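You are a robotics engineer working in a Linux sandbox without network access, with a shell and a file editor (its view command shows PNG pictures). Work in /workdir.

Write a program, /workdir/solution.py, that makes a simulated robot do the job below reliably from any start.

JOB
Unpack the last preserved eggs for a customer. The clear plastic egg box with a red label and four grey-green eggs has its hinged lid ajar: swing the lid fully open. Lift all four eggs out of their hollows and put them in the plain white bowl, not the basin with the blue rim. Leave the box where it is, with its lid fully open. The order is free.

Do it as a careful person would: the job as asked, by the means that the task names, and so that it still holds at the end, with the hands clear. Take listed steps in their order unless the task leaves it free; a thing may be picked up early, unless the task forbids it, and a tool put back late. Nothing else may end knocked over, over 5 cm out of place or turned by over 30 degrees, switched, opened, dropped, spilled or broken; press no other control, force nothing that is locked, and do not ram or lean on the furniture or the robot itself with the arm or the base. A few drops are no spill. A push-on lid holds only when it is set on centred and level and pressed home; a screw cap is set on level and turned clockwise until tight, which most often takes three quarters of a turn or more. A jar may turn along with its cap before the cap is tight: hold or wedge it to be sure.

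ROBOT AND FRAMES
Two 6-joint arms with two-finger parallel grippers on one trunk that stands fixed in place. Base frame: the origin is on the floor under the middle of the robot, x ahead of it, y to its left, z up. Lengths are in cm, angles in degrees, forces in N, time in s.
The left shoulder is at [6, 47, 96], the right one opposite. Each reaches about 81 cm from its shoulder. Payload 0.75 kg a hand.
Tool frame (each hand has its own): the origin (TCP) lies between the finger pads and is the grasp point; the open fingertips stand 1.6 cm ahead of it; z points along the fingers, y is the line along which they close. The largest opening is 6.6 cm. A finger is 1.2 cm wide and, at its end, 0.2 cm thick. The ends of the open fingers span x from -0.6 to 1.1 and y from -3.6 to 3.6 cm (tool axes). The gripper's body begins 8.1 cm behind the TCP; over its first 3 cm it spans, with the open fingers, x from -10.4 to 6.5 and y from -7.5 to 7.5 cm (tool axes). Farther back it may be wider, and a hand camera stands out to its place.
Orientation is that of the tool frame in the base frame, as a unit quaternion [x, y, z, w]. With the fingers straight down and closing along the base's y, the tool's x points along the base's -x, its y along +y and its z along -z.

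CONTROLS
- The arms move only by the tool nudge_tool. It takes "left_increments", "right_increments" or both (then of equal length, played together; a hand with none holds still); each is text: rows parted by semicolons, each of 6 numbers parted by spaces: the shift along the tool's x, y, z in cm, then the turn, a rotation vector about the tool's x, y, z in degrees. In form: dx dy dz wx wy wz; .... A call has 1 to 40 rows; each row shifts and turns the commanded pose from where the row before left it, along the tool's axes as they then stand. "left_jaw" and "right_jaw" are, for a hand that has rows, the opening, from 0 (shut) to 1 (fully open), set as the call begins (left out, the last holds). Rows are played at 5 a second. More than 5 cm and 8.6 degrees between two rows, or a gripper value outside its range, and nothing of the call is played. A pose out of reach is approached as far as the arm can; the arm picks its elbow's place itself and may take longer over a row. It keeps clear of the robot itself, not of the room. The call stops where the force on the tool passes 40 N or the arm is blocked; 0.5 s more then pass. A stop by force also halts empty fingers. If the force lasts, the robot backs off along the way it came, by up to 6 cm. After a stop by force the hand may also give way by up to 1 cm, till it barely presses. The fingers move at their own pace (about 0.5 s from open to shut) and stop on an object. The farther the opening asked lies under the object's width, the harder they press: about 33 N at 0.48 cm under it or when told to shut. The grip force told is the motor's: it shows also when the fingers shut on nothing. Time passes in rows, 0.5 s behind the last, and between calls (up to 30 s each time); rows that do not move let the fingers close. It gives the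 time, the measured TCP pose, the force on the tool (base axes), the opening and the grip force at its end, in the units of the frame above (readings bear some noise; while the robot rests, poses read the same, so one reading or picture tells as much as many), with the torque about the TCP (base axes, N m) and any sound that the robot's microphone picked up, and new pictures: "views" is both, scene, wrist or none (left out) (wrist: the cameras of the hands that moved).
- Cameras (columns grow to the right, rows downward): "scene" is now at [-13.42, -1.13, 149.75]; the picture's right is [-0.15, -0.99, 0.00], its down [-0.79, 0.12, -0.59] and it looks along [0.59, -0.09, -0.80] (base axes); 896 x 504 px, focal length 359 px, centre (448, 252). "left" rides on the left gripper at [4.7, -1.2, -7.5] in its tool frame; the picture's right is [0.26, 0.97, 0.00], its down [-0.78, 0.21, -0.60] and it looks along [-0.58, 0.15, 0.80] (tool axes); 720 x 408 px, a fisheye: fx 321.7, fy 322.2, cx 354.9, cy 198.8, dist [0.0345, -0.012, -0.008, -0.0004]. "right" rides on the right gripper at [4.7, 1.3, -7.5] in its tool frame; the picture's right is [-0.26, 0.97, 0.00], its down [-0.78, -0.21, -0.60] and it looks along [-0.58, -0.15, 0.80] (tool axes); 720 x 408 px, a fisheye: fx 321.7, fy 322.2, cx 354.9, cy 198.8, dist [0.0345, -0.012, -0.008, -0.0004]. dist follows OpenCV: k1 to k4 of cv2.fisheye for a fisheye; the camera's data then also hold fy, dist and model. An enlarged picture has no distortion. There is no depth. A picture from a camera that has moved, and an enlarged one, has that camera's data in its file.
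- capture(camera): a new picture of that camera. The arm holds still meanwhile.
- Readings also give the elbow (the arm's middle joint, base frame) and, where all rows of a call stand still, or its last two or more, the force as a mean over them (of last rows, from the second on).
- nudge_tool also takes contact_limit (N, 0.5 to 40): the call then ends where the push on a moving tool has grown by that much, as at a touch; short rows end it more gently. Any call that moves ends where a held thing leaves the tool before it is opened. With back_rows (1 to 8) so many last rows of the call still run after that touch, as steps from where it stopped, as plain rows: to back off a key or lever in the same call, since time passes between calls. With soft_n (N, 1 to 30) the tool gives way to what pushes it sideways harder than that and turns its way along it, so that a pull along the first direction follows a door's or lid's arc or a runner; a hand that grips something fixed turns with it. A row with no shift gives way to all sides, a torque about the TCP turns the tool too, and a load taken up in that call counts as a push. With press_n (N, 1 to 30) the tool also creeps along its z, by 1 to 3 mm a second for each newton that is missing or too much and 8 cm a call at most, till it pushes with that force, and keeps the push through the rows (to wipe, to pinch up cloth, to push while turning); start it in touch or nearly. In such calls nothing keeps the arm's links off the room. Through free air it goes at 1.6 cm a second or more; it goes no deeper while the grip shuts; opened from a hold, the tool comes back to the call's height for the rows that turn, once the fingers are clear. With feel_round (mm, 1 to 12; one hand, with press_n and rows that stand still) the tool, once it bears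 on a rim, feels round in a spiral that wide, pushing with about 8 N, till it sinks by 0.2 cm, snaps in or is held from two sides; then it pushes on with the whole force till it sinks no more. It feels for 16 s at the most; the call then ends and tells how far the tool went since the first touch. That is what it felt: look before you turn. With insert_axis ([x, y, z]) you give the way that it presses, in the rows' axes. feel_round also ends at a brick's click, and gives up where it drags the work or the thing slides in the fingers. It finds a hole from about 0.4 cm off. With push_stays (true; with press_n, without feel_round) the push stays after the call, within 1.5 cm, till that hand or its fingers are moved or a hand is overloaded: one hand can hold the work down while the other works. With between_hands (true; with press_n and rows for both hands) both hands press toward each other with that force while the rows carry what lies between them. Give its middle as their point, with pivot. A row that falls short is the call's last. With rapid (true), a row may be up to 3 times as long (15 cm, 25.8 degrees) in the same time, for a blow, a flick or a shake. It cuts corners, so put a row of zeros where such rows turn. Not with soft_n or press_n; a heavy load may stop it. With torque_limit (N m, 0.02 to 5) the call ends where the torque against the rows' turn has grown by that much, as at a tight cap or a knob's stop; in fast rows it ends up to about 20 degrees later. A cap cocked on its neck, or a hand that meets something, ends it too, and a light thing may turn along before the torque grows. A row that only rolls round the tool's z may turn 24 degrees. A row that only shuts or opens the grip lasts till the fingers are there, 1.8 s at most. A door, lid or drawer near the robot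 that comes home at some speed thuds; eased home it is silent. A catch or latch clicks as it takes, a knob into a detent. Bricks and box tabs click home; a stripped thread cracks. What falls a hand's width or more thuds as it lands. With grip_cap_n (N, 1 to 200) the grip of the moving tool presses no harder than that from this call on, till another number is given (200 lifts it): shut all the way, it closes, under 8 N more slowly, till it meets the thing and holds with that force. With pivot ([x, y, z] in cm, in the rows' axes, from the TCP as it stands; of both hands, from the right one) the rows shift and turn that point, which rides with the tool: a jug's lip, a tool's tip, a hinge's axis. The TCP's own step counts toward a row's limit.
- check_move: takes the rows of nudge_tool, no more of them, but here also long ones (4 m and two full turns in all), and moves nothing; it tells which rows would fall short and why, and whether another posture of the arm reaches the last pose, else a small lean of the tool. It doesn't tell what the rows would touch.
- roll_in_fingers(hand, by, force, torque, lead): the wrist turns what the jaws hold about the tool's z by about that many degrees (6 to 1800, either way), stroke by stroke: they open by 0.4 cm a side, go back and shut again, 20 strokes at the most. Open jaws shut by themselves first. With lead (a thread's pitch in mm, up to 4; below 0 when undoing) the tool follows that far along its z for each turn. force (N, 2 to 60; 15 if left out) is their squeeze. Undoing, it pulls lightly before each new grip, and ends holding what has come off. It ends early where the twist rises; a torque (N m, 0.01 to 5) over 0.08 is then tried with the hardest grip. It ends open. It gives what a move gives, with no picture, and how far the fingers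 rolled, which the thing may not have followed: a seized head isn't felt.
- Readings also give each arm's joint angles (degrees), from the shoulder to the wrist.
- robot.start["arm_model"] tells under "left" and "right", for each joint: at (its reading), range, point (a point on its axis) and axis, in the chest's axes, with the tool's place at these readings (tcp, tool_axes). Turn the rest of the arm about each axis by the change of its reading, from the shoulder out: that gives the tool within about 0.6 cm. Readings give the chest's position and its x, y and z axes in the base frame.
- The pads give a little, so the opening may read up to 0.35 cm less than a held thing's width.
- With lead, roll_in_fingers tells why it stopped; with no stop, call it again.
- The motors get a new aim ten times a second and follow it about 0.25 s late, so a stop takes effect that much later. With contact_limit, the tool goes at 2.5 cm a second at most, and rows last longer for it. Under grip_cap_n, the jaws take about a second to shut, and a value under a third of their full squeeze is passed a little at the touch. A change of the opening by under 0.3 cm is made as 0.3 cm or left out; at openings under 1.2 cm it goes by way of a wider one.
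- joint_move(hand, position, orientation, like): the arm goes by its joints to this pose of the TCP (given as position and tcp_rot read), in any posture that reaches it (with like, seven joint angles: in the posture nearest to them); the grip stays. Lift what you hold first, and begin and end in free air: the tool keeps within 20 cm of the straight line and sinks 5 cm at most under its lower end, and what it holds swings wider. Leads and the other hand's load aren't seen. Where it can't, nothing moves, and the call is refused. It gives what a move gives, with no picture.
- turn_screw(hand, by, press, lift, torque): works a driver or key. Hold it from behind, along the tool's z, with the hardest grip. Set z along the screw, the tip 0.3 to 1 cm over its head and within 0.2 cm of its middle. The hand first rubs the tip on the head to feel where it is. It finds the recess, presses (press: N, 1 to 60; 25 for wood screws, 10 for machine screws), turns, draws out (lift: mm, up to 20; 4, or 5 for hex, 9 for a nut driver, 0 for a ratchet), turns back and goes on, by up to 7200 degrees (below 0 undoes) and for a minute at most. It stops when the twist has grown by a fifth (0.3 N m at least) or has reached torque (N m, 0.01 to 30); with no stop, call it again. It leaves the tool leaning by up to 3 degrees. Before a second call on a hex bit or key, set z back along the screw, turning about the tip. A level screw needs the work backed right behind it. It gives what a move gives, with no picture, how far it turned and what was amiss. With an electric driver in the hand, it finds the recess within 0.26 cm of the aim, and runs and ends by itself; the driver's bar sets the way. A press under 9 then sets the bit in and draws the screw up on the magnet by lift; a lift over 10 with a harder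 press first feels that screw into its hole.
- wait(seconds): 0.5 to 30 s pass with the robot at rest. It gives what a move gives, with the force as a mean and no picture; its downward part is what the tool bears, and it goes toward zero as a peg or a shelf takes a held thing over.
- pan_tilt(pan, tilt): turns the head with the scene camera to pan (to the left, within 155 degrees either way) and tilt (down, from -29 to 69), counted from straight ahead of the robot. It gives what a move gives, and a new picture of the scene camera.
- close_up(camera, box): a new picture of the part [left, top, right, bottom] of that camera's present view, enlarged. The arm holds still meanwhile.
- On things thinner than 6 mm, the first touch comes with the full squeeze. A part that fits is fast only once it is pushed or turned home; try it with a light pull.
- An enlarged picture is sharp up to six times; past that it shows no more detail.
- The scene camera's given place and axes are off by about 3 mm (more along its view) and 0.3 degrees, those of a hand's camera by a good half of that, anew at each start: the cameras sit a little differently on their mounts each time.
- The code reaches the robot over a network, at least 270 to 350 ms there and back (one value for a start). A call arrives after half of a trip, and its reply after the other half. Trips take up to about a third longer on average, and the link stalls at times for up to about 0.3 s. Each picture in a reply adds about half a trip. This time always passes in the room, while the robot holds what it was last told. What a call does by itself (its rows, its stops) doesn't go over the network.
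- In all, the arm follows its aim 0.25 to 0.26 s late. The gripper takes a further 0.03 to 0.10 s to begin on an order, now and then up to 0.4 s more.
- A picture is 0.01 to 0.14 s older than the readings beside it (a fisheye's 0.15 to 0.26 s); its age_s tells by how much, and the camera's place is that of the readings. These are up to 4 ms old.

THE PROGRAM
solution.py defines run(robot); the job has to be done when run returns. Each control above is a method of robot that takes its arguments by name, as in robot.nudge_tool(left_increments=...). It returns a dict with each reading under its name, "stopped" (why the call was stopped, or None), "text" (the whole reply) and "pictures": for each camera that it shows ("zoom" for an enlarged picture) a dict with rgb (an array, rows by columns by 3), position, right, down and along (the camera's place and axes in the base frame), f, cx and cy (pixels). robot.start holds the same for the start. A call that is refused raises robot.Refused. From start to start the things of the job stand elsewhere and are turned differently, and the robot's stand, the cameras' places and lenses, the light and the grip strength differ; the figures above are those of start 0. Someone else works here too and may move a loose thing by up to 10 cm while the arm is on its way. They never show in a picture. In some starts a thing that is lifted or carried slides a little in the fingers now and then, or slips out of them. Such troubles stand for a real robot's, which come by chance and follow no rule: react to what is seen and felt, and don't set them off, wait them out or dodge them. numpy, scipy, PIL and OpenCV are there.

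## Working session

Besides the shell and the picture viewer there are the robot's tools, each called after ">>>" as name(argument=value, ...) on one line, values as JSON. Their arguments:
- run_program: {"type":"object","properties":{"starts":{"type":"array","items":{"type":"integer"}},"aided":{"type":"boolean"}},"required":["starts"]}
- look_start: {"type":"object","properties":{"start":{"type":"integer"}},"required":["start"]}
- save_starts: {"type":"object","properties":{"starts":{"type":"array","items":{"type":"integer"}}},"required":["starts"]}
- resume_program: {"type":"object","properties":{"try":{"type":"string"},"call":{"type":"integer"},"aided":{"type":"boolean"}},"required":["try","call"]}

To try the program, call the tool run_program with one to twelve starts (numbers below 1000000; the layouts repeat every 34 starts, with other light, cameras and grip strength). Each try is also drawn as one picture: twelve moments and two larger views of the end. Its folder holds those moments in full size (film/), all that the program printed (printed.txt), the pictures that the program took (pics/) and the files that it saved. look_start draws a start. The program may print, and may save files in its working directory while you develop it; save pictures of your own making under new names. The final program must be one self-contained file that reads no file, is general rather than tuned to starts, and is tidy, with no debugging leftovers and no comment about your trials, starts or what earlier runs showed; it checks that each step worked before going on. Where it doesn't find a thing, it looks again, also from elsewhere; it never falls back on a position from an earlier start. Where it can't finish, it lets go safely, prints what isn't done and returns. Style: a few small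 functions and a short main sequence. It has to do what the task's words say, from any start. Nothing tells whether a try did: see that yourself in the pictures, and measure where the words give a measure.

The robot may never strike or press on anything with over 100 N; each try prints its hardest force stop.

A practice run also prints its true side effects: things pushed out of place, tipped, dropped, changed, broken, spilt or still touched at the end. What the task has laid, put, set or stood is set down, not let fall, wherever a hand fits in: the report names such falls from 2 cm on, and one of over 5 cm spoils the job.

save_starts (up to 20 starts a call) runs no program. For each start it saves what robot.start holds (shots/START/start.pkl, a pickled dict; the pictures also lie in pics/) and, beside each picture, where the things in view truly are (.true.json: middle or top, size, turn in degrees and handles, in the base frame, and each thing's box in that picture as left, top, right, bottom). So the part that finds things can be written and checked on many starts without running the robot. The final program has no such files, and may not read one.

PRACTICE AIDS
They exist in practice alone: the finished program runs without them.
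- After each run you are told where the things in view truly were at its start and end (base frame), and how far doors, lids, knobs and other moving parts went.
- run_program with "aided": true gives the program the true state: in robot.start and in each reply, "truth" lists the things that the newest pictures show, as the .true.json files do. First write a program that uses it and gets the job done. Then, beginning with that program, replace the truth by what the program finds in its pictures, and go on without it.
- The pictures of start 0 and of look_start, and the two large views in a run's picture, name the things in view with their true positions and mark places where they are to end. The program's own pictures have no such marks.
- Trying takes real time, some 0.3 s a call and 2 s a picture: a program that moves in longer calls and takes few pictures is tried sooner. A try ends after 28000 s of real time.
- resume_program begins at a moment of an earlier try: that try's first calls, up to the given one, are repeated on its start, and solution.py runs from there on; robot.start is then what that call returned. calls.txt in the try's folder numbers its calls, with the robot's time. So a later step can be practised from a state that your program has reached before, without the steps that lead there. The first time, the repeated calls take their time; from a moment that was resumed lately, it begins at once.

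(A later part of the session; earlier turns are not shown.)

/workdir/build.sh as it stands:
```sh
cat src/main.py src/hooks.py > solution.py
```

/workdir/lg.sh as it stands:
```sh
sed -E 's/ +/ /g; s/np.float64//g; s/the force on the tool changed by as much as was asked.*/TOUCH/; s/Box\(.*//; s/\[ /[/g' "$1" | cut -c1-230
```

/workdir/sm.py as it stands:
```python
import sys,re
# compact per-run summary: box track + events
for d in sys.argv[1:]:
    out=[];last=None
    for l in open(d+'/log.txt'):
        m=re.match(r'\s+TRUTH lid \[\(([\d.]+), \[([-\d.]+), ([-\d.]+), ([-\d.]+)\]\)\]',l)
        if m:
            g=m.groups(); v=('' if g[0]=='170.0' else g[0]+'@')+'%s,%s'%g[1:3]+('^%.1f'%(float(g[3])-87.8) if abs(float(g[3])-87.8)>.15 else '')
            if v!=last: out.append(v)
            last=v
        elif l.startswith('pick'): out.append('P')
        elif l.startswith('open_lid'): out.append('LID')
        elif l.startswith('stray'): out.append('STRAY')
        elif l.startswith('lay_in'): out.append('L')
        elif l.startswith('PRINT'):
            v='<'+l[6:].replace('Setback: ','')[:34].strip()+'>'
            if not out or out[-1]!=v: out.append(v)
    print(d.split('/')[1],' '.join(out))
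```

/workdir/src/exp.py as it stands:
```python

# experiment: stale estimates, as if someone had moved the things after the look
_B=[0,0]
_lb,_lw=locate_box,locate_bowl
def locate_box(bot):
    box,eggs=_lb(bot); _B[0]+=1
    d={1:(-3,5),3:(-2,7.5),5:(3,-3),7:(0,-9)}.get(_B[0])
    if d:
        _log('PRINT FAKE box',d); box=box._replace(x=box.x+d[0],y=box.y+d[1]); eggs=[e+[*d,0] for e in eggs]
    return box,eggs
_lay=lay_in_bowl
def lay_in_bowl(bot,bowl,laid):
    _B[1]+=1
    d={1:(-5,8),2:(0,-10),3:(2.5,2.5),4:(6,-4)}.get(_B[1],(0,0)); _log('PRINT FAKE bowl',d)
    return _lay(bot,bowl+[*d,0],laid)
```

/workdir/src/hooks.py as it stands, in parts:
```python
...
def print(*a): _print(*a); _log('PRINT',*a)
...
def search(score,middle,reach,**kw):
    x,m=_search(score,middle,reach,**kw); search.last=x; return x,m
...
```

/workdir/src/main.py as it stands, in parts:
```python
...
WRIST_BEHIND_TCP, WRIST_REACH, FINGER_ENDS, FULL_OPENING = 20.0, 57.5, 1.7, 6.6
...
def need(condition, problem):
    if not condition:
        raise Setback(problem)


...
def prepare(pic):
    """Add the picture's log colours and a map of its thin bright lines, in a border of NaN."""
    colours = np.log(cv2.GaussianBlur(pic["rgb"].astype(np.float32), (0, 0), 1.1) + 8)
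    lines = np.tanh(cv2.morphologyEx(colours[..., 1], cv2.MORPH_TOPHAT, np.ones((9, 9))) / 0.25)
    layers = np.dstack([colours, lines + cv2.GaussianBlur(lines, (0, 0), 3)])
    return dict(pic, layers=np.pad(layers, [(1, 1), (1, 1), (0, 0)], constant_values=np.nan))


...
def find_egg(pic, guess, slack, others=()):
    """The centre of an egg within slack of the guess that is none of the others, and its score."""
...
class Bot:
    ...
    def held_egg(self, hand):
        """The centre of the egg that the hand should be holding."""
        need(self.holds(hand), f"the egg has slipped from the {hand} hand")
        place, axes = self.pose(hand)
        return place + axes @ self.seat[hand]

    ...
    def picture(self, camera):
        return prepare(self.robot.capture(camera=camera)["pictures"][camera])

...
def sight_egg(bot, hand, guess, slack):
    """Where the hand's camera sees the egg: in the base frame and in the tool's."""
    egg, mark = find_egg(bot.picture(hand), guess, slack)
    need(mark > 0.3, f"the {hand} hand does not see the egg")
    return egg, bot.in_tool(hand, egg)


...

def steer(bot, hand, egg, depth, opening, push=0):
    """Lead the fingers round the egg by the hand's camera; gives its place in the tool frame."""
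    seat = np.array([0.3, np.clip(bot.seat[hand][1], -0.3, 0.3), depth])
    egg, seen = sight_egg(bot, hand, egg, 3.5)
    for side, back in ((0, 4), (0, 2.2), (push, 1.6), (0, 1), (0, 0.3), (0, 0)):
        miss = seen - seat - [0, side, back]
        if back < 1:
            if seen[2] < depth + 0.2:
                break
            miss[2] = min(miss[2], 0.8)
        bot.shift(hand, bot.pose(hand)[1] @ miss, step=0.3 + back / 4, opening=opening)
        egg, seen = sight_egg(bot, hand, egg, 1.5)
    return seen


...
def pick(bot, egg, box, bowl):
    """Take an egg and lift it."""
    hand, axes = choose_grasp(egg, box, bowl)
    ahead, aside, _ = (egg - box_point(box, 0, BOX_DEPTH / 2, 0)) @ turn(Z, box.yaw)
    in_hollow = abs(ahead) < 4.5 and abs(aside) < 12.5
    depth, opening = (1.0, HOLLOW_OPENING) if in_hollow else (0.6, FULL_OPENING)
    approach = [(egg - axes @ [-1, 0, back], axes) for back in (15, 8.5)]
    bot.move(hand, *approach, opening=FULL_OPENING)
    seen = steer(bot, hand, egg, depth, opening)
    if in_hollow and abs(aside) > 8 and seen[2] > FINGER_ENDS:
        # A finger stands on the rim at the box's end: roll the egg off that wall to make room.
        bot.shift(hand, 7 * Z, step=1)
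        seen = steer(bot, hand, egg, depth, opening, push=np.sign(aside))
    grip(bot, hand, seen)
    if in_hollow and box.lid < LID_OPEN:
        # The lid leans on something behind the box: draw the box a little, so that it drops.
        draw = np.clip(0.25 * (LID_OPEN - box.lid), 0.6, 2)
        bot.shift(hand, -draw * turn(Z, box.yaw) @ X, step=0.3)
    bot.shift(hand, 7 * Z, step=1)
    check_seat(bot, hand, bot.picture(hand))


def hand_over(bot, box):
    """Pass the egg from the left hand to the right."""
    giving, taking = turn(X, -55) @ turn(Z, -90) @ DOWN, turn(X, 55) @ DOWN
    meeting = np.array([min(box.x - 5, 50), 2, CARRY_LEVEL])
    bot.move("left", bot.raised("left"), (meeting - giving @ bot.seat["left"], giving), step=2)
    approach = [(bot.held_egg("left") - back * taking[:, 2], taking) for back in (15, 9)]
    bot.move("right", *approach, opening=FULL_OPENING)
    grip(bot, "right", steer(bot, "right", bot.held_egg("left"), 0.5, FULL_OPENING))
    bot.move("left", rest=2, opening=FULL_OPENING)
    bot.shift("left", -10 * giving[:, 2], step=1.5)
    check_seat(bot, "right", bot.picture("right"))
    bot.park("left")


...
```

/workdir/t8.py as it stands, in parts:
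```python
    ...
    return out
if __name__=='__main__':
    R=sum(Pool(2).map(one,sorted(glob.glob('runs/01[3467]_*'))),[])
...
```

>>> run_program(starts=[7,10,12,29], aided=true)

```text
start 7: the program ran to its end; ended at 473 s after 260 calls; force stops 0; side effects: none; picture: runs/019_start7/film.png
truly, at the start (base frame, cm): large egg box lid middle [49.8, 21.9, 92.2], turned to 23.6 degrees (shut 0.0, open 170.0); large preserved egg middle [45.6, 21.9, 87.5], turned -91.0 degrees; noodle bowl middle [51.4, -8.9, 89.2], turned -164.0 degrees; large preserved egg middle [45.7, 16.4, 87.5], turned 90.0 degrees; large preserved egg middle [45.7, 11.0, 87.5], turned -90.0 degrees; large preserved egg middle [51.4, 16.4, 87.5], turned 90.0 degrees; large egg box middle [48.5, 21.9, 86.4], turned -90.0 degrees; sweet rice cracker pack middle [48.6, 43.1, 89.2], turned -88.0 degrees; sweet rice cracker pack middle [48.4, 43.3, 86.7], turned -92.0 degrees; white tray middle [51.6, 48.5, 88.7], turned -89.0 degrees; sweet rice cracker pack middle [57.4, 43.6, 88.4], turned -86.0 degrees; sweet rice cracker pack middle [58.4, 43.6, 86.2], turned -89.0 degrees; bottle cap middle [71.5, 42.4, 105.3], turned -78.0 degrees; one key middle [69.7, 21.4, 89.6], slid to -0.0 (shut 0.0, open 0.2); two key middle [69.7, 19.0, 89.6], slid to -0.0 (shut 0.0, open 0.2); three key middle [69.7, 16.7, 89.6], slid to -0.0 (shut 0.0, open 0.2)
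truly, at the end (base frame, cm): large egg box lid middle [56.8, 23.5, 86.4], turned to 170.0 degrees (shut 0.0, open 170.0); large preserved egg middle [53.2, -7.9, 88.2], turned -179.0 degrees; noodle bowl middle [51.4, -8.9, 89.2], turned -164.0 degrees; large preserved egg middle [52.7, -12.3, 90.0], turned -68.0 degrees; large preserved egg middle [49.9, -5.5, 90.5], turned 106.0 degrees; large preserved egg middle [48.8, -9.9, 89.1], turned 24.0 degrees; sweet rice cracker pack middle [48.5, 43.0, 89.1], turned -88.0 degrees; sweet rice cracker pack middle [48.3, 43.3, 86.7], turned -92.0 degrees; white tray middle [51.6, 48.5, 88.7], turned -89.0 degrees; large egg box middle [43.7, 23.1, 86.8], turned -88.0 degrees; milk biscuit roll middle [47.6, 72.1, 92.5], turned -90.0 degrees; sweet rice cracker pack middle [57.5, 43.6, 88.4], turned -86.0 degrees; milk biscuit roll middle [47.8, 68.7, 87.9], turned -90.0 degrees; sweet rice cracker pack middle [58.4, 43.6, 86.2], turned -89.0 degrees; sweet rice cracker pack middle [46.9, 79.7, 95.1], turned -168.0 degrees
truly, parts that move: large egg box lid turns from 0 (shut) to 170 (open) degrees: 23.6 at the start, 23.6 to 170 on the way, 170 at the end; one key slides from 0 (shut) to 2 (open) mm: -0 at the start, -0 to -0 on the way, -0 at the end; two key slides from 0 (shut) to 2 (open) mm: -0 at the start, -0 to -0 on the way, -0 at the end; three key slides from 0 (shut) to 2 (open) mm: -0 at the start, -0 to -0 on the way, -0 at the end; cash drawer slides from 0 (shut) to 330 (open) mm: 0 at the start, 0 to 0 on the way, 0 at the end; four key slides from 0 (shut) to 2 (open) mm: -0 at the start, -0 to -0 on the way, -0 at the end; five key slides from 0 (shut) to 2 (open) mm: -0 at the start, -0 to -0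 on the way, -0 at the end; seven key slides from 0 (shut) to 2 (open) mm: -0 at the start, -0 to -0 on the way, -0 at the end
Setback: the box has been moved

start 10: the program ran to its end; ended at 446 s after 245 calls; force stops 0; side effects: none; picture: runs/019_start10/film.png
truly, at the start (base frame, cm): large egg box lid middle [49.8, 21.9, 92.2], turned to 23.6 degrees (shut 0.0, open 170.0); large preserved egg middle [45.6, 21.9, 87.5], turned -91.0 degrees; noodle bowl middle [49.8, -19.3, 89.2], turned -83.0 degrees; large preserved egg middle [45.7, 16.5, 87.5], turned 90.0 degrees; large preserved egg middle [45.7, 11.1, 87.5], turned -90.0 degrees; large preserved egg middle [51.4, 16.5, 87.5], turned 90.0 degrees; large egg box middle [48.5, 21.9, 86.4], turned -90.0 degrees; sweet rice cracker pack middle [48.6, 43.1, 89.2], turned -88.0 degrees; sweet rice cracker pack middle [48.4, 43.3, 86.7], turned -92.0 degrees; white tray middle [51.6, 48.5, 88.7], turned -89.0 degrees; sweet rice cracker pack middle [57.4, 43.6, 88.4], turned -86.0 degrees
truly, at the end (base frame, cm): large egg box lid middle [61.6, 21.6, 86.4], turned to 170.0 degrees (shut 0.0, open 170.0); large preserved egg middle [51.4, -18.3, 88.2], turned 170.0 degrees; noodle bowl middle [49.7, -19.2, 89.2], turned -83.0 degrees; large preserved egg middle [50.6, -22.6, 89.9], turned -73.0 degrees; large preserved egg middle [48.7, -15.3, 90.6], turned 119.0 degrees; large preserved egg middle [46.9, -19.6, 89.3], turned 35.0 degrees; sweet rice cracker pack middle [48.6, 43.1, 89.2], turned -88.0 degrees; sweet rice cracker pack middle [48.4, 43.3, 86.7], turned -92.0 degrees; white tray middle [51.6, 48.5, 88.7], turned -89.0 degrees; sweet rice cracker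 pack middle [57.4, 43.6, 88.4], turned -86.0 degrees; milk biscuit roll middle [47.6, 72.1, 92.5], turned -90.0 degrees; milk biscuit roll middle [47.8, 68.7, 87.9], turned -90.0 degrees; sweet rice cracker pack middle [58.4, 43.6, 86.2], turned -89.0 degrees; large egg box middle [48.5, 21.7, 86.7], turned -90.0 degrees; sweet rice cracker pack middle [46.9, 79.8, 95.1], turned -168.0 degrees
truly, parts that move: large egg box lid turns from 0 (shut) to 170 (open) degrees: 23.6 at the start, 23.6 to 170 on the way, 170 at the end; cash drawer slides from 0 (shut) to 330 (open) mm: 0 at the start, 0 to 0 on the way, 0 at the end; one key slides from 0 (shut) to 2 (open) mm: -0 at the start, -0 to -0 on the way, -0 at the end; two key slides from 0 (shut) to 2 (open) mm: -0 at the start, -0 to -0 on the way, -0 at the end; three key slides from 0 (shut) to 2 (open) mm: -0 at the start, -0 to -0 on the way, -0 at the end; four key slides from 0 (shut) to 2 (open) mm: -0 at the start, -0 to -0 on the way, -0 at the end; five key slides from 0 (shut) to 2 (open) mm: -0 at the start, -0 to -0 on the way, -0 at the end; seven key slides from 0 (shut) to 2 (open) mm: -0 at the start, -0 to -0 on the way, -0 at the end
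Setback: the box has been moved

start 12: the program ran to its end; ended at 453 s after 243 calls; force stops 0; side effects: none; picture: runs/019_start12/film.png
truly, at the start (base frame, cm): large egg box lid middle [44.8, 11.9, 92.2], turned to 23.6 degrees (shut 0.0, open 170.0); large preserved egg middle [40.6, 11.9, 87.5], turned -91.0 degrees; noodle bowl middle [46.1, -19.2, 89.2], turned 81.0 degrees; large preserved egg middle [40.7, 6.5, 87.5], turned 90.0 degrees; large preserved egg middle [40.7, 1.1, 87.5], turned -90.0 degrees; large preserved egg middle [46.4, 6.5, 87.5], turned 90.0 degrees; sweet rice cracker pack middle [43.6, 33.1, 89.2], turned -88.0 degrees; large egg box middle [43.5, 11.9, 86.4], turned -90.0 degrees; sweet rice cracker pack middle [43.4, 33.3, 86.7], turned -92.0 degrees; white tray middle [46.6, 38.5, 88.7], turned -89.0 degrees; sweet rice cracker pack middle [52.4, 33.6, 88.4], turned -86.0 degrees; sweet rice cracker pack middle [53.4, 33.6, 86.2], turned -89.0 degrees; bottle cap middle [66.5, 32.4, 105.3], turned -78.0 degrees; bottle cap middle [66.3, 39.1, 105.3], turned -112.0 degrees; reset key middle [64.6, 2.0, 89.6], slid to -0.0 (shut 0.0, open 0.2); one key middle [64.6, 11.4, 89.6], slid to -0.0 (shut 0.0, open 0.2)
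truly, at the end (base frame, cm): large egg box lid middle [56.3, 12.1, 86.4], turned to 170.0 degrees (shut 0.0, open 170.0); large preserved egg middle [47.9, -19.0, 88.1], turned -155.0 degrees; noodle bowl middle [46.1, -19.2, 89.2], turned 81.0 degrees; large preserved egg middle [46.9, -23.0, 90.4], turned -72.0 degrees; large preserved egg middle [45.2, -15.8, 90.0], turned 105.0 degrees; large preserved egg middle [43.4, -20.1, 89.3], turned 20.0 degrees; milk biscuit roll middle [42.6, 62.1, 92.5], turned -90.0 degrees; sweet rice cracker pack middle [43.6, 33.1, 89.2], turned -88.0 degrees; white tray middle [46.6, 38.5, 88.7], turned -89.0 degrees; milk biscuit roll middle [42.8, 58.7, 87.9], turned -90.0 degrees; sweet rice cracker pack middle [43.4, 33.3, 86.7], turned -92.0 degrees; sweet rice cracker pack middle [41.9, 69.8, 95.1], turned -168.0 degrees; egg cake pack middle [41.2, 69.6, 92.3], turned -88.0 degrees; milk biscuit roll middle [42.2, 65.5, 87.9], turned -90.0 degrees; sweet rice cracker pack middle [52.4, 33.6, 88.4], turned -86.0 degrees; sweet rice cracker pack middle [53.4, 33.6, 86.2], turned -89.0 degrees
truly, parts that move: large egg box lid turns from 0 (shut) to 170 (open) degrees: 23.6 at the start, 23.6 to 170 on the way, 170 at the end; reset key slides from 0 (shut) to 2 (open) mm: -0 at the start, -0 to -0 on the way, -0 at the end; one key slides from 0 (shut) to 2 (open) mm: -0 at the start, -0 to -0 on the way, -0 at the end; cash drawer slides from 0 (shut) to 330 (open) mm: 0 at the start, 0 to 0 on the way, 0 at the end; two key slides from 0 (shut) to 2 (open) mm: -0 at the start, -0 to -0 on the way, -0 at the end; three key slides from 0 (shut) to 2 (open) mm: -0 at the start, -0 to -0 on the way, -0 at the end; four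 key slides from 0 (shut) to 2 (open) mm: -0 at the start, -0 to -0 on the way, -0 at the end; five key slides from 0 (shut) to 2 (open) mm: -0 at the start, -0 to -0 on the way, -0 at the end
Setback: the box has been moved

start 29: the program ran to its end; ended at 424 s after 222 calls; force stops 0; side effects: none; picture: runs/019_start29/film.png
truly, at the start (base frame, cm): large egg box lid middle [44.8, 11.9, 92.2], turned to 23.6 degrees (shut 0.0, open 170.0); large preserved egg middle [40.6, 11.9, 87.5], turned -91.0 degrees; noodle bowl middle [43.7, -22.6, 89.2], turned -67.0 degrees; large preserved egg middle [40.7, 6.5, 87.5], turned 90.0 degrees; large preserved egg middle [40.7, 1.1, 87.5], turned -90.0 degrees; large preserved egg middle [46.4, 6.5, 87.5], turned 90.0 degrees; large egg box middle [43.5, 11.9, 86.4], turned -90.0 degrees; sweet rice cracker pack middle [43.6, 33.1, 89.2], turned -88.0 degrees; sweet rice cracker pack middle [43.4, 33.3, 86.7], turned -92.0 degrees; white tray middle [46.6, 38.5, 88.7], turned -89.0 degrees; sweet rice cracker pack middle [52.4, 33.6, 88.4], turned -86.0 degrees; sweet rice cracker pack middle [53.4, 33.6, 86.2], turned -89.0 degrees; one key middle [64.6, 11.4, 89.6], slid to -0.0 (shut 0.0, open 0.2); two key middle [64.6, 9.1, 89.6], slid to -0.0 (shut 0.0, open 0.2); three key middle [64.6, 6.7, 89.6], slid to -0.0 (shut 0.0, open 0.2)
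truly, at the end (base frame, cm): large egg box lid middle [56.3, 11.8, 86.4], turned to 170.0 degrees (shut 0.0, open 170.0); large preserved egg middle [44.7, -21.0, 88.2], turned 148.0 degrees; noodle bowl middle [43.7, -22.6, 89.2], turned -67.0 degrees; large preserved egg middle [46.7, -24.8, 90.1], turned -32.0 degrees; large preserved egg middle [40.5, -20.2, 90.5], turned -125.0 degrees; large preserved egg middle [42.0, -24.9, 89.2], turned 62.0 degrees; milk biscuit roll middle [42.6, 62.1, 92.5], turned -90.0 degrees; sweet rice cracker pack middle [43.6, 33.1, 89.2], turned -88.0 degrees; white tray middle [46.6, 38.5, 88.7], turned -89.0 degrees; milk biscuit roll middle [42.8, 58.7, 87.9], turned -90.0 degrees; sweet rice cracker pack middle [43.4, 33.3, 86.7], turned -92.0 degrees; sweet rice cracker pack middle [41.9, 69.8, 95.1], turned -168.0 degrees; egg cake pack middle [41.2, 69.6, 92.3], turned -88.0 degrees; milk biscuit roll middle [42.2, 65.5, 87.9], turned -90.0 degrees; sweet rice cracker pack middle [52.4, 33.6, 88.4], turned -86.0 degrees; sweet rice cracker pack middle [53.4, 33.6, 86.2], turned -89.0 degrees
truly, parts that move: large egg box lid turns from 0 (shut) to 170 (open) degrees: 23.6 at the start, 23.6 to 170 on the way, 170 at the end; one key slides from 0 (shut) to 2 (open) mm: -0 at the start, -0 to -0 on the way, -0 at the end; two key slides from 0 (shut) to 2 (open) mm: -0 at the start, -0 to -0 on the way, -0 at the end; three key slides from 0 (shut) to 2 (open) mm: -0 at the start, -0 to -0 on the way, -0 at the end; cash drawer slides from 0 (shut) to 330 (open) mm: 0 at the start, 0 to 0 on the way, 0 at the end; four key slides from 0 (shut) to 2 (open) mm: -0 at the start, -0 to -0 on the way, -0 at the end; five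 key slides from 0 (shut) to 2 (open) mm: -0 at the start, -0 to -0 on the way, -0 at the end; seven key slides from 0 (shut) to 2 (open) mm: -0 at the start, -0 to -0 on the way, -0 at the end
Setback: the box has been moved
```

```bash
cd /workdir && python sm.py runs/019_*; python pk.py runs/019_start7; grep -E "^    box #|FAKE" runs/019_start7/log.txt | cut -c1-80
```

```text
019_start10 23.6@54.9,21.9 <FAKE box (-3, 5)> LID <the box has been moved> LID 55.0,21.8 <FAKE box (-2, 7.5)> P 54.9,21.8 <FAKE bowl (-5, 8)> L P <FAKE bowl (0, -10)> L <FAKE box (3, -3)> P <FAKE bowl (2.5, 2.5)> L P 55.0,21.7 <FAKE bowl (6, -4)> L <FAKE box (0, -9)>
019_start12 23.6@49.9,11.9 <FAKE box (-3, 5)> LID <the box has been moved> LID 162.9@50.6,11.7 <FAKE box (-2, 7.5)> P 49.7,12.2 <FAKE bowl (-5, 8)> L P <FAKE bowl (0, -10)> L <FAKE box (3, -3)> P 49.7,12.1 <FAKE bowl (2.5, 2.5)> L P 49.7,12.0 <FAKE bowl (6, -4)> L <FAKE box (0, -9)>
019_start29 23.6@49.9,11.9 <FAKE box (-3, 5)> LID <the box has been moved> LID 49.7,11.9 <FAKE box (-2, 7.5)> P 49.5,12.1 <FAKE bowl (-5, 8)> L P 49.5,11.9 <FAKE bowl (0, -10)> L <FAKE box (3, -3)> P <FAKE bowl (2.5, 2.5)> L P 49.6,11.8 <FAKE bowl (6, -4)> L <FAKE box (0, -9)>
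019_start7 23.6@54.9,21.9 <FAKE box (-3, 5)> LID <the box has been moved> LID 54.8,21.9 <FAKE box (-2, 7.5)> P 50.4,23.2 <FAKE bowl (-5, 8)> L P 50.3,23.2 <FAKE bowl (0, -10)> L <FAKE box (3, -3)> P 50.1,23.2 <FAKE bowl (2.5, 2.5)> L P 50.2,23.3 <FAKE bowl (6, -4)> L <FAKE box (0, -9)>
== runs/019_start7
50,24 l (1.7 .2 1.4)F8 (1.7 .1 1.3)F0 (1.7 .1 1.2)F-4 (1.4 .1 1.7)F-1 (.5 .1 1.3)F-1 w4.52 w4.52 box[-4.4 1.3 .] seat[.4 .1 1.4] lift[-.3 .1 6.2] 
47,18 l (.2 .4 2.8)F6 (.3 .0 1.9)F6 (.4 .1 1.2)F6 (.4 .1 1.0)F7 w4.39 w4.39 box[-.1 . .] seat[.4 .1 1.1] lift[-.3 .2 4.5] 
44,14 l (.5 .2 2.5)F5 (.4 .1 1.7)F5 (.5 .1 1.4)F6 w4.42 w4.42 box[-.2 . .] seat[.4 .1 1.4] lift[-.4 .3 4.8] 
41,12 l (.2 .1 2.4)F7 (.2 .2 2.4)F12 (.2 .2 2.2)F18 (.2 .1 2.2)F22 (-.1 -.0 1.3)F1 (.2 .1 1.9)F-4 (.3 .1 2.1)F1 (.6 .3 1.7)F5 w4.42 w4.42 box[.1 .1 -.1] seat[.6 .2 1.8] lift[-.2 .3 4.6] 
    box #4 [55.23 21.79  0.04 23.38] 0.52
    box #4 [ 55.26  24.61   0.09 174.59] 0.43
    box #5 [55.02 21.9   0.1  24.03] 0.71
PRINT FAKE box (-3, 5)
    box #7 [55.19 21.79  0.1  24.03] 0.51
    box #7 [51.03 25.91  1.85 19.24] 0.30
    box #12 [55.23 21.79  0.06 23.32] 0.52
    box #12 [ 55.25  24.65   0.08 174.57] 0.43
    box #13 [55.04 21.89  0.05 23.53] 0.70
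    box #15 [55.21 21.8   0.18 23.53] 0.48
    box #15 [55.26 21.8   0.13 23.32] 0.48
    box #21 [55.01 21.56 -0.91 19.86] 0.42
    box #21 [ 55.12  21.89   0.84 174.95] 0.49
    box #22 [ 54.86  21.88   0.37 170.17] 0.68
PRINT FAKE box (-2, 7.5)
PRINT FAKE bowl (-5, 8)
    box #78 [50.56 21.61  3.18 22.06] 0.41
    box #78 [ 50.45  23.28   2.16 168.86] 0.45
    box #79 [ 50.46  23.28   2.6  170.71] 0.64
PRINT FAKE bowl (0, -10)
    box #135 [50.63 21.59  3.45 21.68] 0.42
    box #135 [ 50.45  23.24   2.27 169.05] 0.47
    box #136 [ 50.39  23.22   2.76 170.72] 0.64
PRINT FAKE box (3, -3)
PRINT FAKE bowl (2.5, 2.5)
    box #188 [50.27 21.18  2.1  21.62] 0.42
    box #188 [ 50.17  23.2    1.45 168.75] 0.46
    box #189 [ 50.17  23.2    2.15 170.36] 0.64
PRINT FAKE bowl (6, -4)
    box #259 [50.77 21.09  0.07 20.18] 0.43
    box #259 [ 50.64  23.42   0.91 176.8 ] 0.48
    box #260 [ 50.21  23.39   1.34 174.77] 0.64
PRINT FAKE box (0, -9)
```

```bash
cd /workdir && n=$(bash lg.sh runs/019_start7/log.txt | grep -n "^pick" | head -1| cut -d: -f1); bash lg.sh runs/019_start7/log.txt | sed -n "$((n)),$((n+28))p" | sed -E 's/bowl.*eggs/eggs/' | cut -c1-190; echo; n=$(bash lg.sh runs/019_start7/log.txt | grep -n "^pick" | sed -n 4p| cut -d: -f1); bash lg.sh runs/019_start7/log.txt | sed -n "$((n)),$((n+56))p" | grep -v "^ egg" | sed -E 's/bowl.*eggs/eggs/' | cut -c1-150
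```

```text
pick [49.51 24.02 87.4 ] 
 grasp left z [0. 0. -1.] x [-1. -0.01 0. ]
 #23 59s l [48.66 24.24 96.5 ] F [3 -2 6] w 6.6 0.1 
 egg #24 [46.76 20.57 83.9 ] 0.60
 in tool [2.01 -3.58 12.61]
 #25 62s l [47.11 20.6 88.93] F [3 1 8] w 4.66 0.1 
 egg #26 [46.59 21.48 85.37] 0.54
 in tool [0.55 0.89 3.55]
 #27 64s l [46.86 20.92 88.28] F [17 -12 8] w 4.69 1.2 
 egg #28 [45.16 21.1 86.87] 0.86
 in tool [1.72 0.21 1.38]
 #29 67s l [45.36 21.44 88.27] F [17 -10 0] w 4.69 0.7 
 egg #30 [43.66 21.49 87.02] 0.74
 in tool [1.69 0.07 1.27]
 #31 69s l [43.89 21.6 88.58] F [16 -10 -4] w 4.69 0.0 
 egg #32 [42.16 21.71 87.39] 0.80
 in tool [1.71 0.11 1.23]
 #33 71s l [42.46 21.88 88.8 ] F [15 -11 -1] w 4.69 0.1 
 egg #34 [41. 22.01 87.11] 0.91
 in tool [1.43 0.11 1.72]
 #35 74s l [41.46 21.95 88.52] F [16 -9 -1] w 4.69 0.0 
 egg #36 [40.95 22.05 87.2 ] 0.89
 in tool [0.49 0.09 1.33]
 #37 77s l [41.4 21.93 88.51] F [12 -7 0] w 4.52 9.4 
 #38 80s l [41.12 22.07 94.73] F [0 1 -10] w 4.52 9.6 
 TRUTH lid [(170.0, [50.4, 23.2, 87.8])] box [([44.0, 23.0, 86.4], -87.0, 0)] eggs [[40.9, 22.5, 93.7], [41.3, 17.0, 87.5], [41.7, 12.0, 87.5], [47.1, 17.7, 87.5]]
 egg #39 [40.63 22.23 93.32] 0.92
 seat left [0.45 0.13 1.42]
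hand_over 

pick [41.47 11.78 87.4 ] 
 grasp left z [0. 0. -1.] x [-1. -0.04 0. ]
 #190 356s l [40.62 11.97 96.47] F [4 -3 7] w 6.6 0.1 
 in tool [-0.05 -1.09 9.5 ]
 #192 359s l [41.13 10.67 92. ] F [4 -3 6] w 4.83 0.1 
 in tool [0.4 0.53 5.07]
 #194 361s l [40.98 10.84 90.19] F [2 -3 6] w 4.83 0.0 
 in tool [0.19 0.47 3.18]
 #196 363s l [41.02 11.18 89.53] F [4 -5 7] w 4.83 0.1 
 in tool [0.24 0.14 2.41]
 #198 365s l [41.07 11.07 89.48] F [5 -8 12] w 4.79 0.0 
 in tool [0.22 0.19 2.36]
 #200 367s l [41.15 10.93 89.37] F [4 -6 18] w 4.79 0.1 
 in tool [0.2 0.19 2.21]
 #202 370s l [41.38 10.74 89.34] F [1 -5 22] w 4.79 0.1 
 in tool [0.25 0.14 2.24]
 #204 373s l [41.02 11.47 92.36] F [-2 2 -7] w 4.83 0.0 
 in tool [-0.03 -0.55 5.38]
 #206 375s l [41.56 10.93 93.44] F [-12 13 -6] w 4.83 0.0 
 in tool [0.72 0.03 6.35]
 #208 377s l [41.33 10.8 90.95] F [4 -3 6] w 4.83 0.0 
 in tool [0.41 0.36 4.02]
 #210 380s l [40.84 11.95 88.32] F [11 -12 1] w 4.83 0.1 
 in tool [-0.08 -0.02 1.26]
 #212 382s l [41.16 11.88 89.05] F [-8 8 -4] w 4.83 0.1 
 in tool [0.23 0.05 1.95]
 #214 384s l [41.27 11.83 89.08] F [-6 5 1] w 4.83 0.1 
 in tool [0.35 0.12 2.06]
 #216 386s l [41.47 11.62 88.86] F [1 -1 5] w 4.83 0.0 
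 in tool [0.59 0.29 1.71]
 #218 389s l [41.49 11.64 88.81] F [4 -4 9] w 4.42 9.2 
 #219 392s l [41.27 11.96 93.4 ] F [-1 1 -10] w 4.42 9.3 
 TRUTH lid [(170.0, [50.2, 23.3, 87.7])] box [([43.7, 23.1, 86.8], -88.0, 4)] eggs [[53.2, -7.8, 88.2], [52.7, -12.2, 90.0], [41.1, 12.4, 92.1], [48.8
 seat left [0.55 0.16 1.83]
hand_over 
 #221 397s l [44.84 3.3 100.61] F [-17 10 -2] w 4.39 8.3 
 #222 402s r [44.87 -5.33 104.54] F [-15 -11 -2] w 6.56 0.0 
 in tool [0.07 -0.39 9.43]
 #224 404s r [45.02 -1.56 101.27] F [-15 -12 -1] w 6.56 0.1 
 in tool [0.14 0.09 4.24]
```

```bash
cd /workdir && cat > fs.py <<'EOF'
import sys,re
import numpy as np
np.set_printoptions(precision=2,suppress=True,linewidth=200)
A=lambda s:np.array([float(x) for x in s.replace(',',' ').split()])
R={'pick1':[], 'pickN':[], 'ho1':[], 'hoN':[]}
for d in sys.argv[1:]:
    ph='';prev=None;first=False;lp=None; L=open(d+'/log.txt').read().split('\n')
    for i,l in enumerate(L):
        if l.startswith('pick'): ph='pick';prev=A(re.search(r'\[(.*?)\]',l).group(1));first=True
        elif l.startswith('hand_over'): ph='ho';first=True;prev=None
        elif l[:1] not in ' ': ph=''
        m=re.match(r'  #\d+ \d+s l \[(.*?)\]',l)
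        if m: lp=A(m.group(1))
        m=re.match(r'    egg #\d+ \[(.*?)\] (\S+)',l)
        if m and ph and 'in tool' in L[i+1]:
            e=A(m.group(1))
            if prev is None: prev=lp+np.array([0,-.82,-.57])*1.1
            R[ph+('1' if first else 'N')].append([*(e-prev),float(m.group(2))]); prev=e; first=False
for k,v in R.items():
    v=np.array(v); print(k,len(v),'min',v.min(0),'p5',np.percentile(v,5,0),'p95',np.percentile(v,95,0),'max',v.max(0))
EOF
python fs.py runs/016_* runs/017_*
```

```text
pick1 61 min [-1.   -1.48 -0.89  0.71] p5 [-0.73 -1.37 -0.68  0.82] p95 [0.71 1.08 0.26 0.96] max [1.06 1.19 0.38 0.98]
pickN 354 min [-0.42 -0.32 -0.3   0.67] p5 [-0.17 -0.16 -0.14  0.76] p95 [0.14 0.12 0.16 0.99] max [0.46 0.37 0.39 1.01]
ho1 61 min [-1.58 -0.09 -3.07  0.4 ] p5 [-1.45  0.07 -2.81  0.48] p95 [1.7  1.05 2.49 0.89] max [1.84 1.2  2.75 0.91]
hoN 351 min [-0.27 -0.74 -0.62  0.45] p5 [-0.11 -0.26 -0.18  0.66] p95 [0.12 0.1  0.21 0.95] max [0.3  0.36 0.86 1.  ]
```

```bash
cd /workdir && ls runs/017_start1029/pics | head -8; cat runs/017_start1029/pics/$(ls runs/017_start1029/pics | grep right.json | head -1); cat t8.py | head -30; nproc
```

```text
000_left.json
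000_left.png
000_right.json
000_right.png
000_scene.json
000_scene.png
004_scene.json
004_scene.png
{"position": [23.48, -6.14, 119.77], "right": [0.252, 0.9677, -0.0105], "down": [0.7794, -0.1965, 0.5949], "along": [0.5736, -0.1581, -0.8037], "f": 321.7, "cx": 354.9, "cy": 198.8, "fy": 322.2, "dist": [0.0345, -0.012, -0.008, -0.0004], "model": "fisheye", "age_s": 0.196}import sys,glob,json,re,cv2,numpy as np,pickle
from multiprocessing import Pool
exec(open('src/see.py').read())
def load(f):
    j=json.load(open(f[:-4]+'.json')); j['rgb']=cv2.imread(f)[...,::-1]; return prepare(j)
def make(a,b,lo,hi):
    def score(pic,centres):
        gap = max(0.1, 1.5 * np.linalg.norm(centres.mean(0) - pic["position"]) / pic["f"])
        radii = BOWL_RADIUS + np.array([-3, -1.2, -gap, gap, 1.2])
        red, green, blue, _ = sample(pic, centres[:, None] + radii[:, None, None, None] * CIRCLE)
        white = ramp(abs(green - red) + abs(blue - green), a,b) * ramp(blue, lo,hi)
        edge = ramp(blue[2] - blue[3], 0, 0.6) + 0.5 * ramp(blue[1] - blue[4], 0.1, 0.5)
        return (white[1] * (edge + 0.3 * white[0]) * (1 - ramp(blue[4] - red[4], 0.1, 0.3))).mean(1) / 1.8
    return score
V=[make(.45,.27,4.0,4.6)]
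def one(d):
    m=re.search(r'bowl #\d+ \[(.*?)\]',open(d+'/log.txt').read()); bowl=np.array([float(x) for x in m.group(1).split()]); out=[]
    fs=[]
    for f in sorted(glob.glob(d+'/pics/*_right.png')):
        j=json.load(open(f[:-4]+'.json')); p=np.array(j['position']); 
        if np.linalg.norm((p-bowl)[:2])<16 and j['along'][2]<-.5 and p[2]>101 and abs(p[1]-bowl[1])<9 and int(f[-13:-10])>58 and np.array(j['right'])[2]**2<.16: fs.append((f,'hi' if p[0]-bowl[0]<-8.5 and p[2]>108 else 'lo'))
    fs=fs[:12] if '1027' not in d else fs[:3]
    for f,k in fs:
        pic=load(f); r=[]
        for sc in V:
            mid,sl=([48,-12,BOWL_RIM],[24,42,0]) if k=='sc' else (bowl,[13,13,2])
            x,mk=search(lambda c:sc(pic,c),mid,sl,first=8000)
            y,mf=search(lambda c:sc(pic,c)-(np.linalg.norm((c-bowl)[:,:2],axis=1)<4),mid,sl,first=8000)
            r+=[np.linalg.norm(x-bowl),mk,mf]
        out.append((d[-9:],f[-13:-4],k,*r))
2
```

```bash
cd /workdir && cat > t9.py <<'EOF'
import sys,glob,json,re,cv2,numpy as np
from multiprocessing import Pool
exec(open('src/main.py').read())
np.set_printoptions(precision=2,suppress=True,linewidth=200)
A=lambda s:np.array([float(x) for x in s.replace(',',' ').split()])
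def load(f):
    j=json.load(open(f[:-4]+'.json')); j['rgb']=cv2.imread(f)[...,::-1]; return prepare(j)
def one(d):
    L=open(d+'/log.txt').read().split('\n'); ph='';out=[]; rng=np.random.default_rng(1)
    for i,l in enumerate(L):
        if l.startswith('pick'): ph='left'
        elif l.startswith('hand_over'): ph='right'
        m=re.match(r'    egg #(\d+) \[(.*?)\] (\S+)',l)
        if m and ph and 'in tool' in L[i+1]:
            e=A(m.group(2)); f='%s/pics/%03d_%s.png'%(d,int(m.group(1)),ph); pic=load(f)
            if ph=='right':
                for k in range(2):
                    g=e+rng.uniform(-1,1,3)*[2,1.5,3.8]; x,mk=find_egg(pic,g,5); out.append((0,np.linalg.norm(x-e),mk,float(m.group(3))))
            else:
                for k in range(3):
                    a=rng.uniform(0,6.28); g=e+np.r_[rng.uniform(2,10)*np.array([np.cos(a),np.sin(a)]),rng.uniform(-.4,.9)]; sl=np.array([3.5,3.5,2])
                    x,mk=find_egg(pic,g,sl)
                    if (abs(x-g)<sl-.1).all() and mk>.3: out.append((1,x[2]-e[2],mk,np.linalg.norm((x-e)[:2])))
                    else: out.append((2,0,mk,0))
            ph=''
    return out
if __name__=='__main__':
    R=np.array(sum(Pool(2).map(one,sys.argv[1:]),[]))
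    h=R[R[:,0]==0]; print('handover n',len(h),'worst',h[np.argsort(-h[:,1])[:6],1:])
    p=R[R[:,0]==1]; print('accepted',len(p),'rejected',(R[:,0]==2).sum()); print(p[np.argsort(p[:,2])[:14],1:].tolist().__repr__()[:0], p[np.argsort(p[:,2])[:16],1:].T)
EOF
time python t9.py runs/016_* runs/017_*
```

```text
multiprocessing.pool.RemoteTraceback: 
"""
Traceback (most recent call last):
  File "/workdir/t9.py", line 15, in one
    e=A(m.group(2)); f='%s/pics/%03d_%s.png'%(d,int(m.group(1)),ph); pic=load(f)
                                                                         ~~~~^^^
  File "/workdir/t9.py", line 7, in load
    j=json.load(open(f[:-4]+'.json')); j['rgb']=cv2.imread(f)[...,::-1]; return prepare(j)
                ~~~~^^^^^^^^^^^^^^^^
FileNotFoundError: [Errno 2] No such file or directory: 'runs/016_start18/pics/016_left.json'
"""

The above exception was the direct cause of the following exception:

Traceback (most recent call last):
  File "/workdir/t9.py", line 28, in <module>
    R=np.array(sum(Pool(2).map(one,sys.argv[1:]),[]))
                   ~~~~~~~~~~~^^^^^^^^^^^^^^^^^^
FileNotFoundError: [Errno 2] No such file or directory: 'runs/016_start18/pics/016_left.json'

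real	0m0.505s
user	0m0.613s
sys	0m0.062s
```

```bash
cd /workdir && ls runs/016_start18/pics | grep png | head -12 | tr '\n' ' '; echo; head -24 runs/016_start18/calls.txt | tr '\n' ';'; echo; for d in runs/016_* runs/017_*; do echo -n "$(ls $d/pics | wc -l) "; done; df -h /workdir | tail -1
```

```text
000_left.png 000_right.png 000_scene.png 004_scene.png 005_scene.png 006_zoom.png 009_scene.png 016_scene.png 017_scene.png 018_zoom.png 021_left.png 023_left.png 
1 2.8 s nudge_tool;2 6.3 s nudge_tool;3 7.8 s pan_tilt;4 9.6 s pan_tilt;5 11.3 s close_up;6 16.9 s nudge_tool;7 17.4 s capture;8 20.9 s nudge_tool;9 27.7 s nudge_tool;10 30.1 s nudge_tool;11 33.6 s nudge_tool;12 35.1 s pan_tilt;13 36.9 s pan_tilt;14 38.7 s close_up;15 44.6 s nudge_tool;16 45.2 s capture;17 47.4 s nudge_tool;18 47.9 s capture;19 49.9 s nudge_tool;20 50.3 s capture;21 52.2 s nudge_tool;22 52.6 s capture;23 54.5 s nudge_tool;24 55.0 s capture;
190 196 192 190 196 192 192 192 190 352 196 192 190 194 192 192 /dev/vda        252G  4.4G   77G   6% /
```

```bash
cd /workdir && python - <<'EOF'
s=open('t9.py').read()
s=s.replace("def one(d):\n","def picmap(d):\n    c=[int(l.split()[0]) for l in open(d+'/calls.txt') if l.split()[-1] in('pan_tilt','close_up','capture')]\n    return dict(zip(c,[f for f in sorted(glob.glob(d+'/pics/*.png')) if '/000_' not in f]))\ndef one(d):\n    M=picmap(d)\n")
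s=s.replace("f='%s/pics/%03d_%s.png'%(d,int(m.group(1)),ph);","f=M[int(m.group(1))]; assert ph in f or '1027' in d,f;")
open('t9.py','w').write(s)
EOF
time python t9.py runs/016_* runs/017_*
```

```text
handover n 122 worst [[0.55 0.81 0.81]
 [0.55 0.82 0.81]
 [0.54 0.75 0.74]
 [0.48 0.77 0.77]
 [0.48 0.76 0.78]
 [0.44 0.71 0.72]]
accepted 47 rejected 136
 [[-0.69 -0.22 -0.6  -0.11  0.19 -0.19 -0.24 -0.22  0.1  -0.03 -0.07  0.07  0.13 -0.1  -0.25 -0.01]
 [ 0.59  0.63  0.67  0.69  0.74  0.74  0.76  0.77  0.78  0.78  0.8   0.82  0.83  0.84  0.87  0.87]
 [ 5.49  5.46  5.38  5.39  5.41  5.5   5.35  5.45  5.47  5.39  0.03  5.42  5.4   0.07  5.41  0.01]]
real	0m25.136s
user	0m42.053s
sys	0m4.814s
```

```bash
cd /workdir && python - <<'EOF'
s=open('src/main.py').read()
def rep(a,b):
    global s
    assert s.count(a)==1,a
    s=s.replace(a,b)
rep('''    """Where the hand's camera sees the egg: in the base frame and in the tool's."""
    egg, mark = find_egg(bot.picture(hand), guess, slack)
    need(mark > 0.3, f"the {hand} hand does not see the egg")
''','''    """Where the hand's camera sees the egg: in the base frame and in the tool's."""
    egg, mark = find_egg(bot.picture(hand), guess, slack)
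    within = np.all(abs(egg - guess) + 0.1 < slack)
    need(mark > 0.3 and within, f"the {hand} hand does not see the egg where it was")
''')
rep('''def steer(bot, hand, egg, depth, opening, push=0):''','''def steer(bot, hand, egg, slack, depth, opening, push=0):''')
rep('''    egg, seen = sight_egg(bot, hand, egg, 3.5)
''','''    egg, seen = sight_egg(bot, hand, egg, slack)
''')
rep('''    seen = steer(bot, hand, egg, depth, opening)
''','''    seen = steer(bot, hand, egg, (3.5, 3.5, 2), depth, opening)
''')
rep('''steer(bot, hand, egg, depth, opening, push=np.sign(aside))''','''steer(bot, hand, egg, (3.5, 3.5, 2), depth, opening, push=np.sign(aside))''')
rep('''bot.held_egg("left"), 0.5, FULL_OPENING))''','''bot.held_egg("left"), 5, 0.5, FULL_OPENING))''')
open('src/main.py','w').write(s)
s=open('src/exp.py').read()
s=s.replace("{1:(-3,5),3:(-2,7.5),5:(3,-3),7:(0,-9)}","{1:(1.5,-2),3:(-2,7.5),5:(4,3),7:(-6,-2),9:(0,-9)}").replace("{1:(-5,8),2:(0,-10),3:(2.5,2.5),4:(6,-4)}","{1:(-9,0),2:(4,8),3:(0,4),4:(-3,-9)}")
open('src/exp.py','w').write(s)
EOF
cat src/main.py src/hooks.py src/exp.py > solution.py; python -c "import solution"
```

```text
(no output)
```

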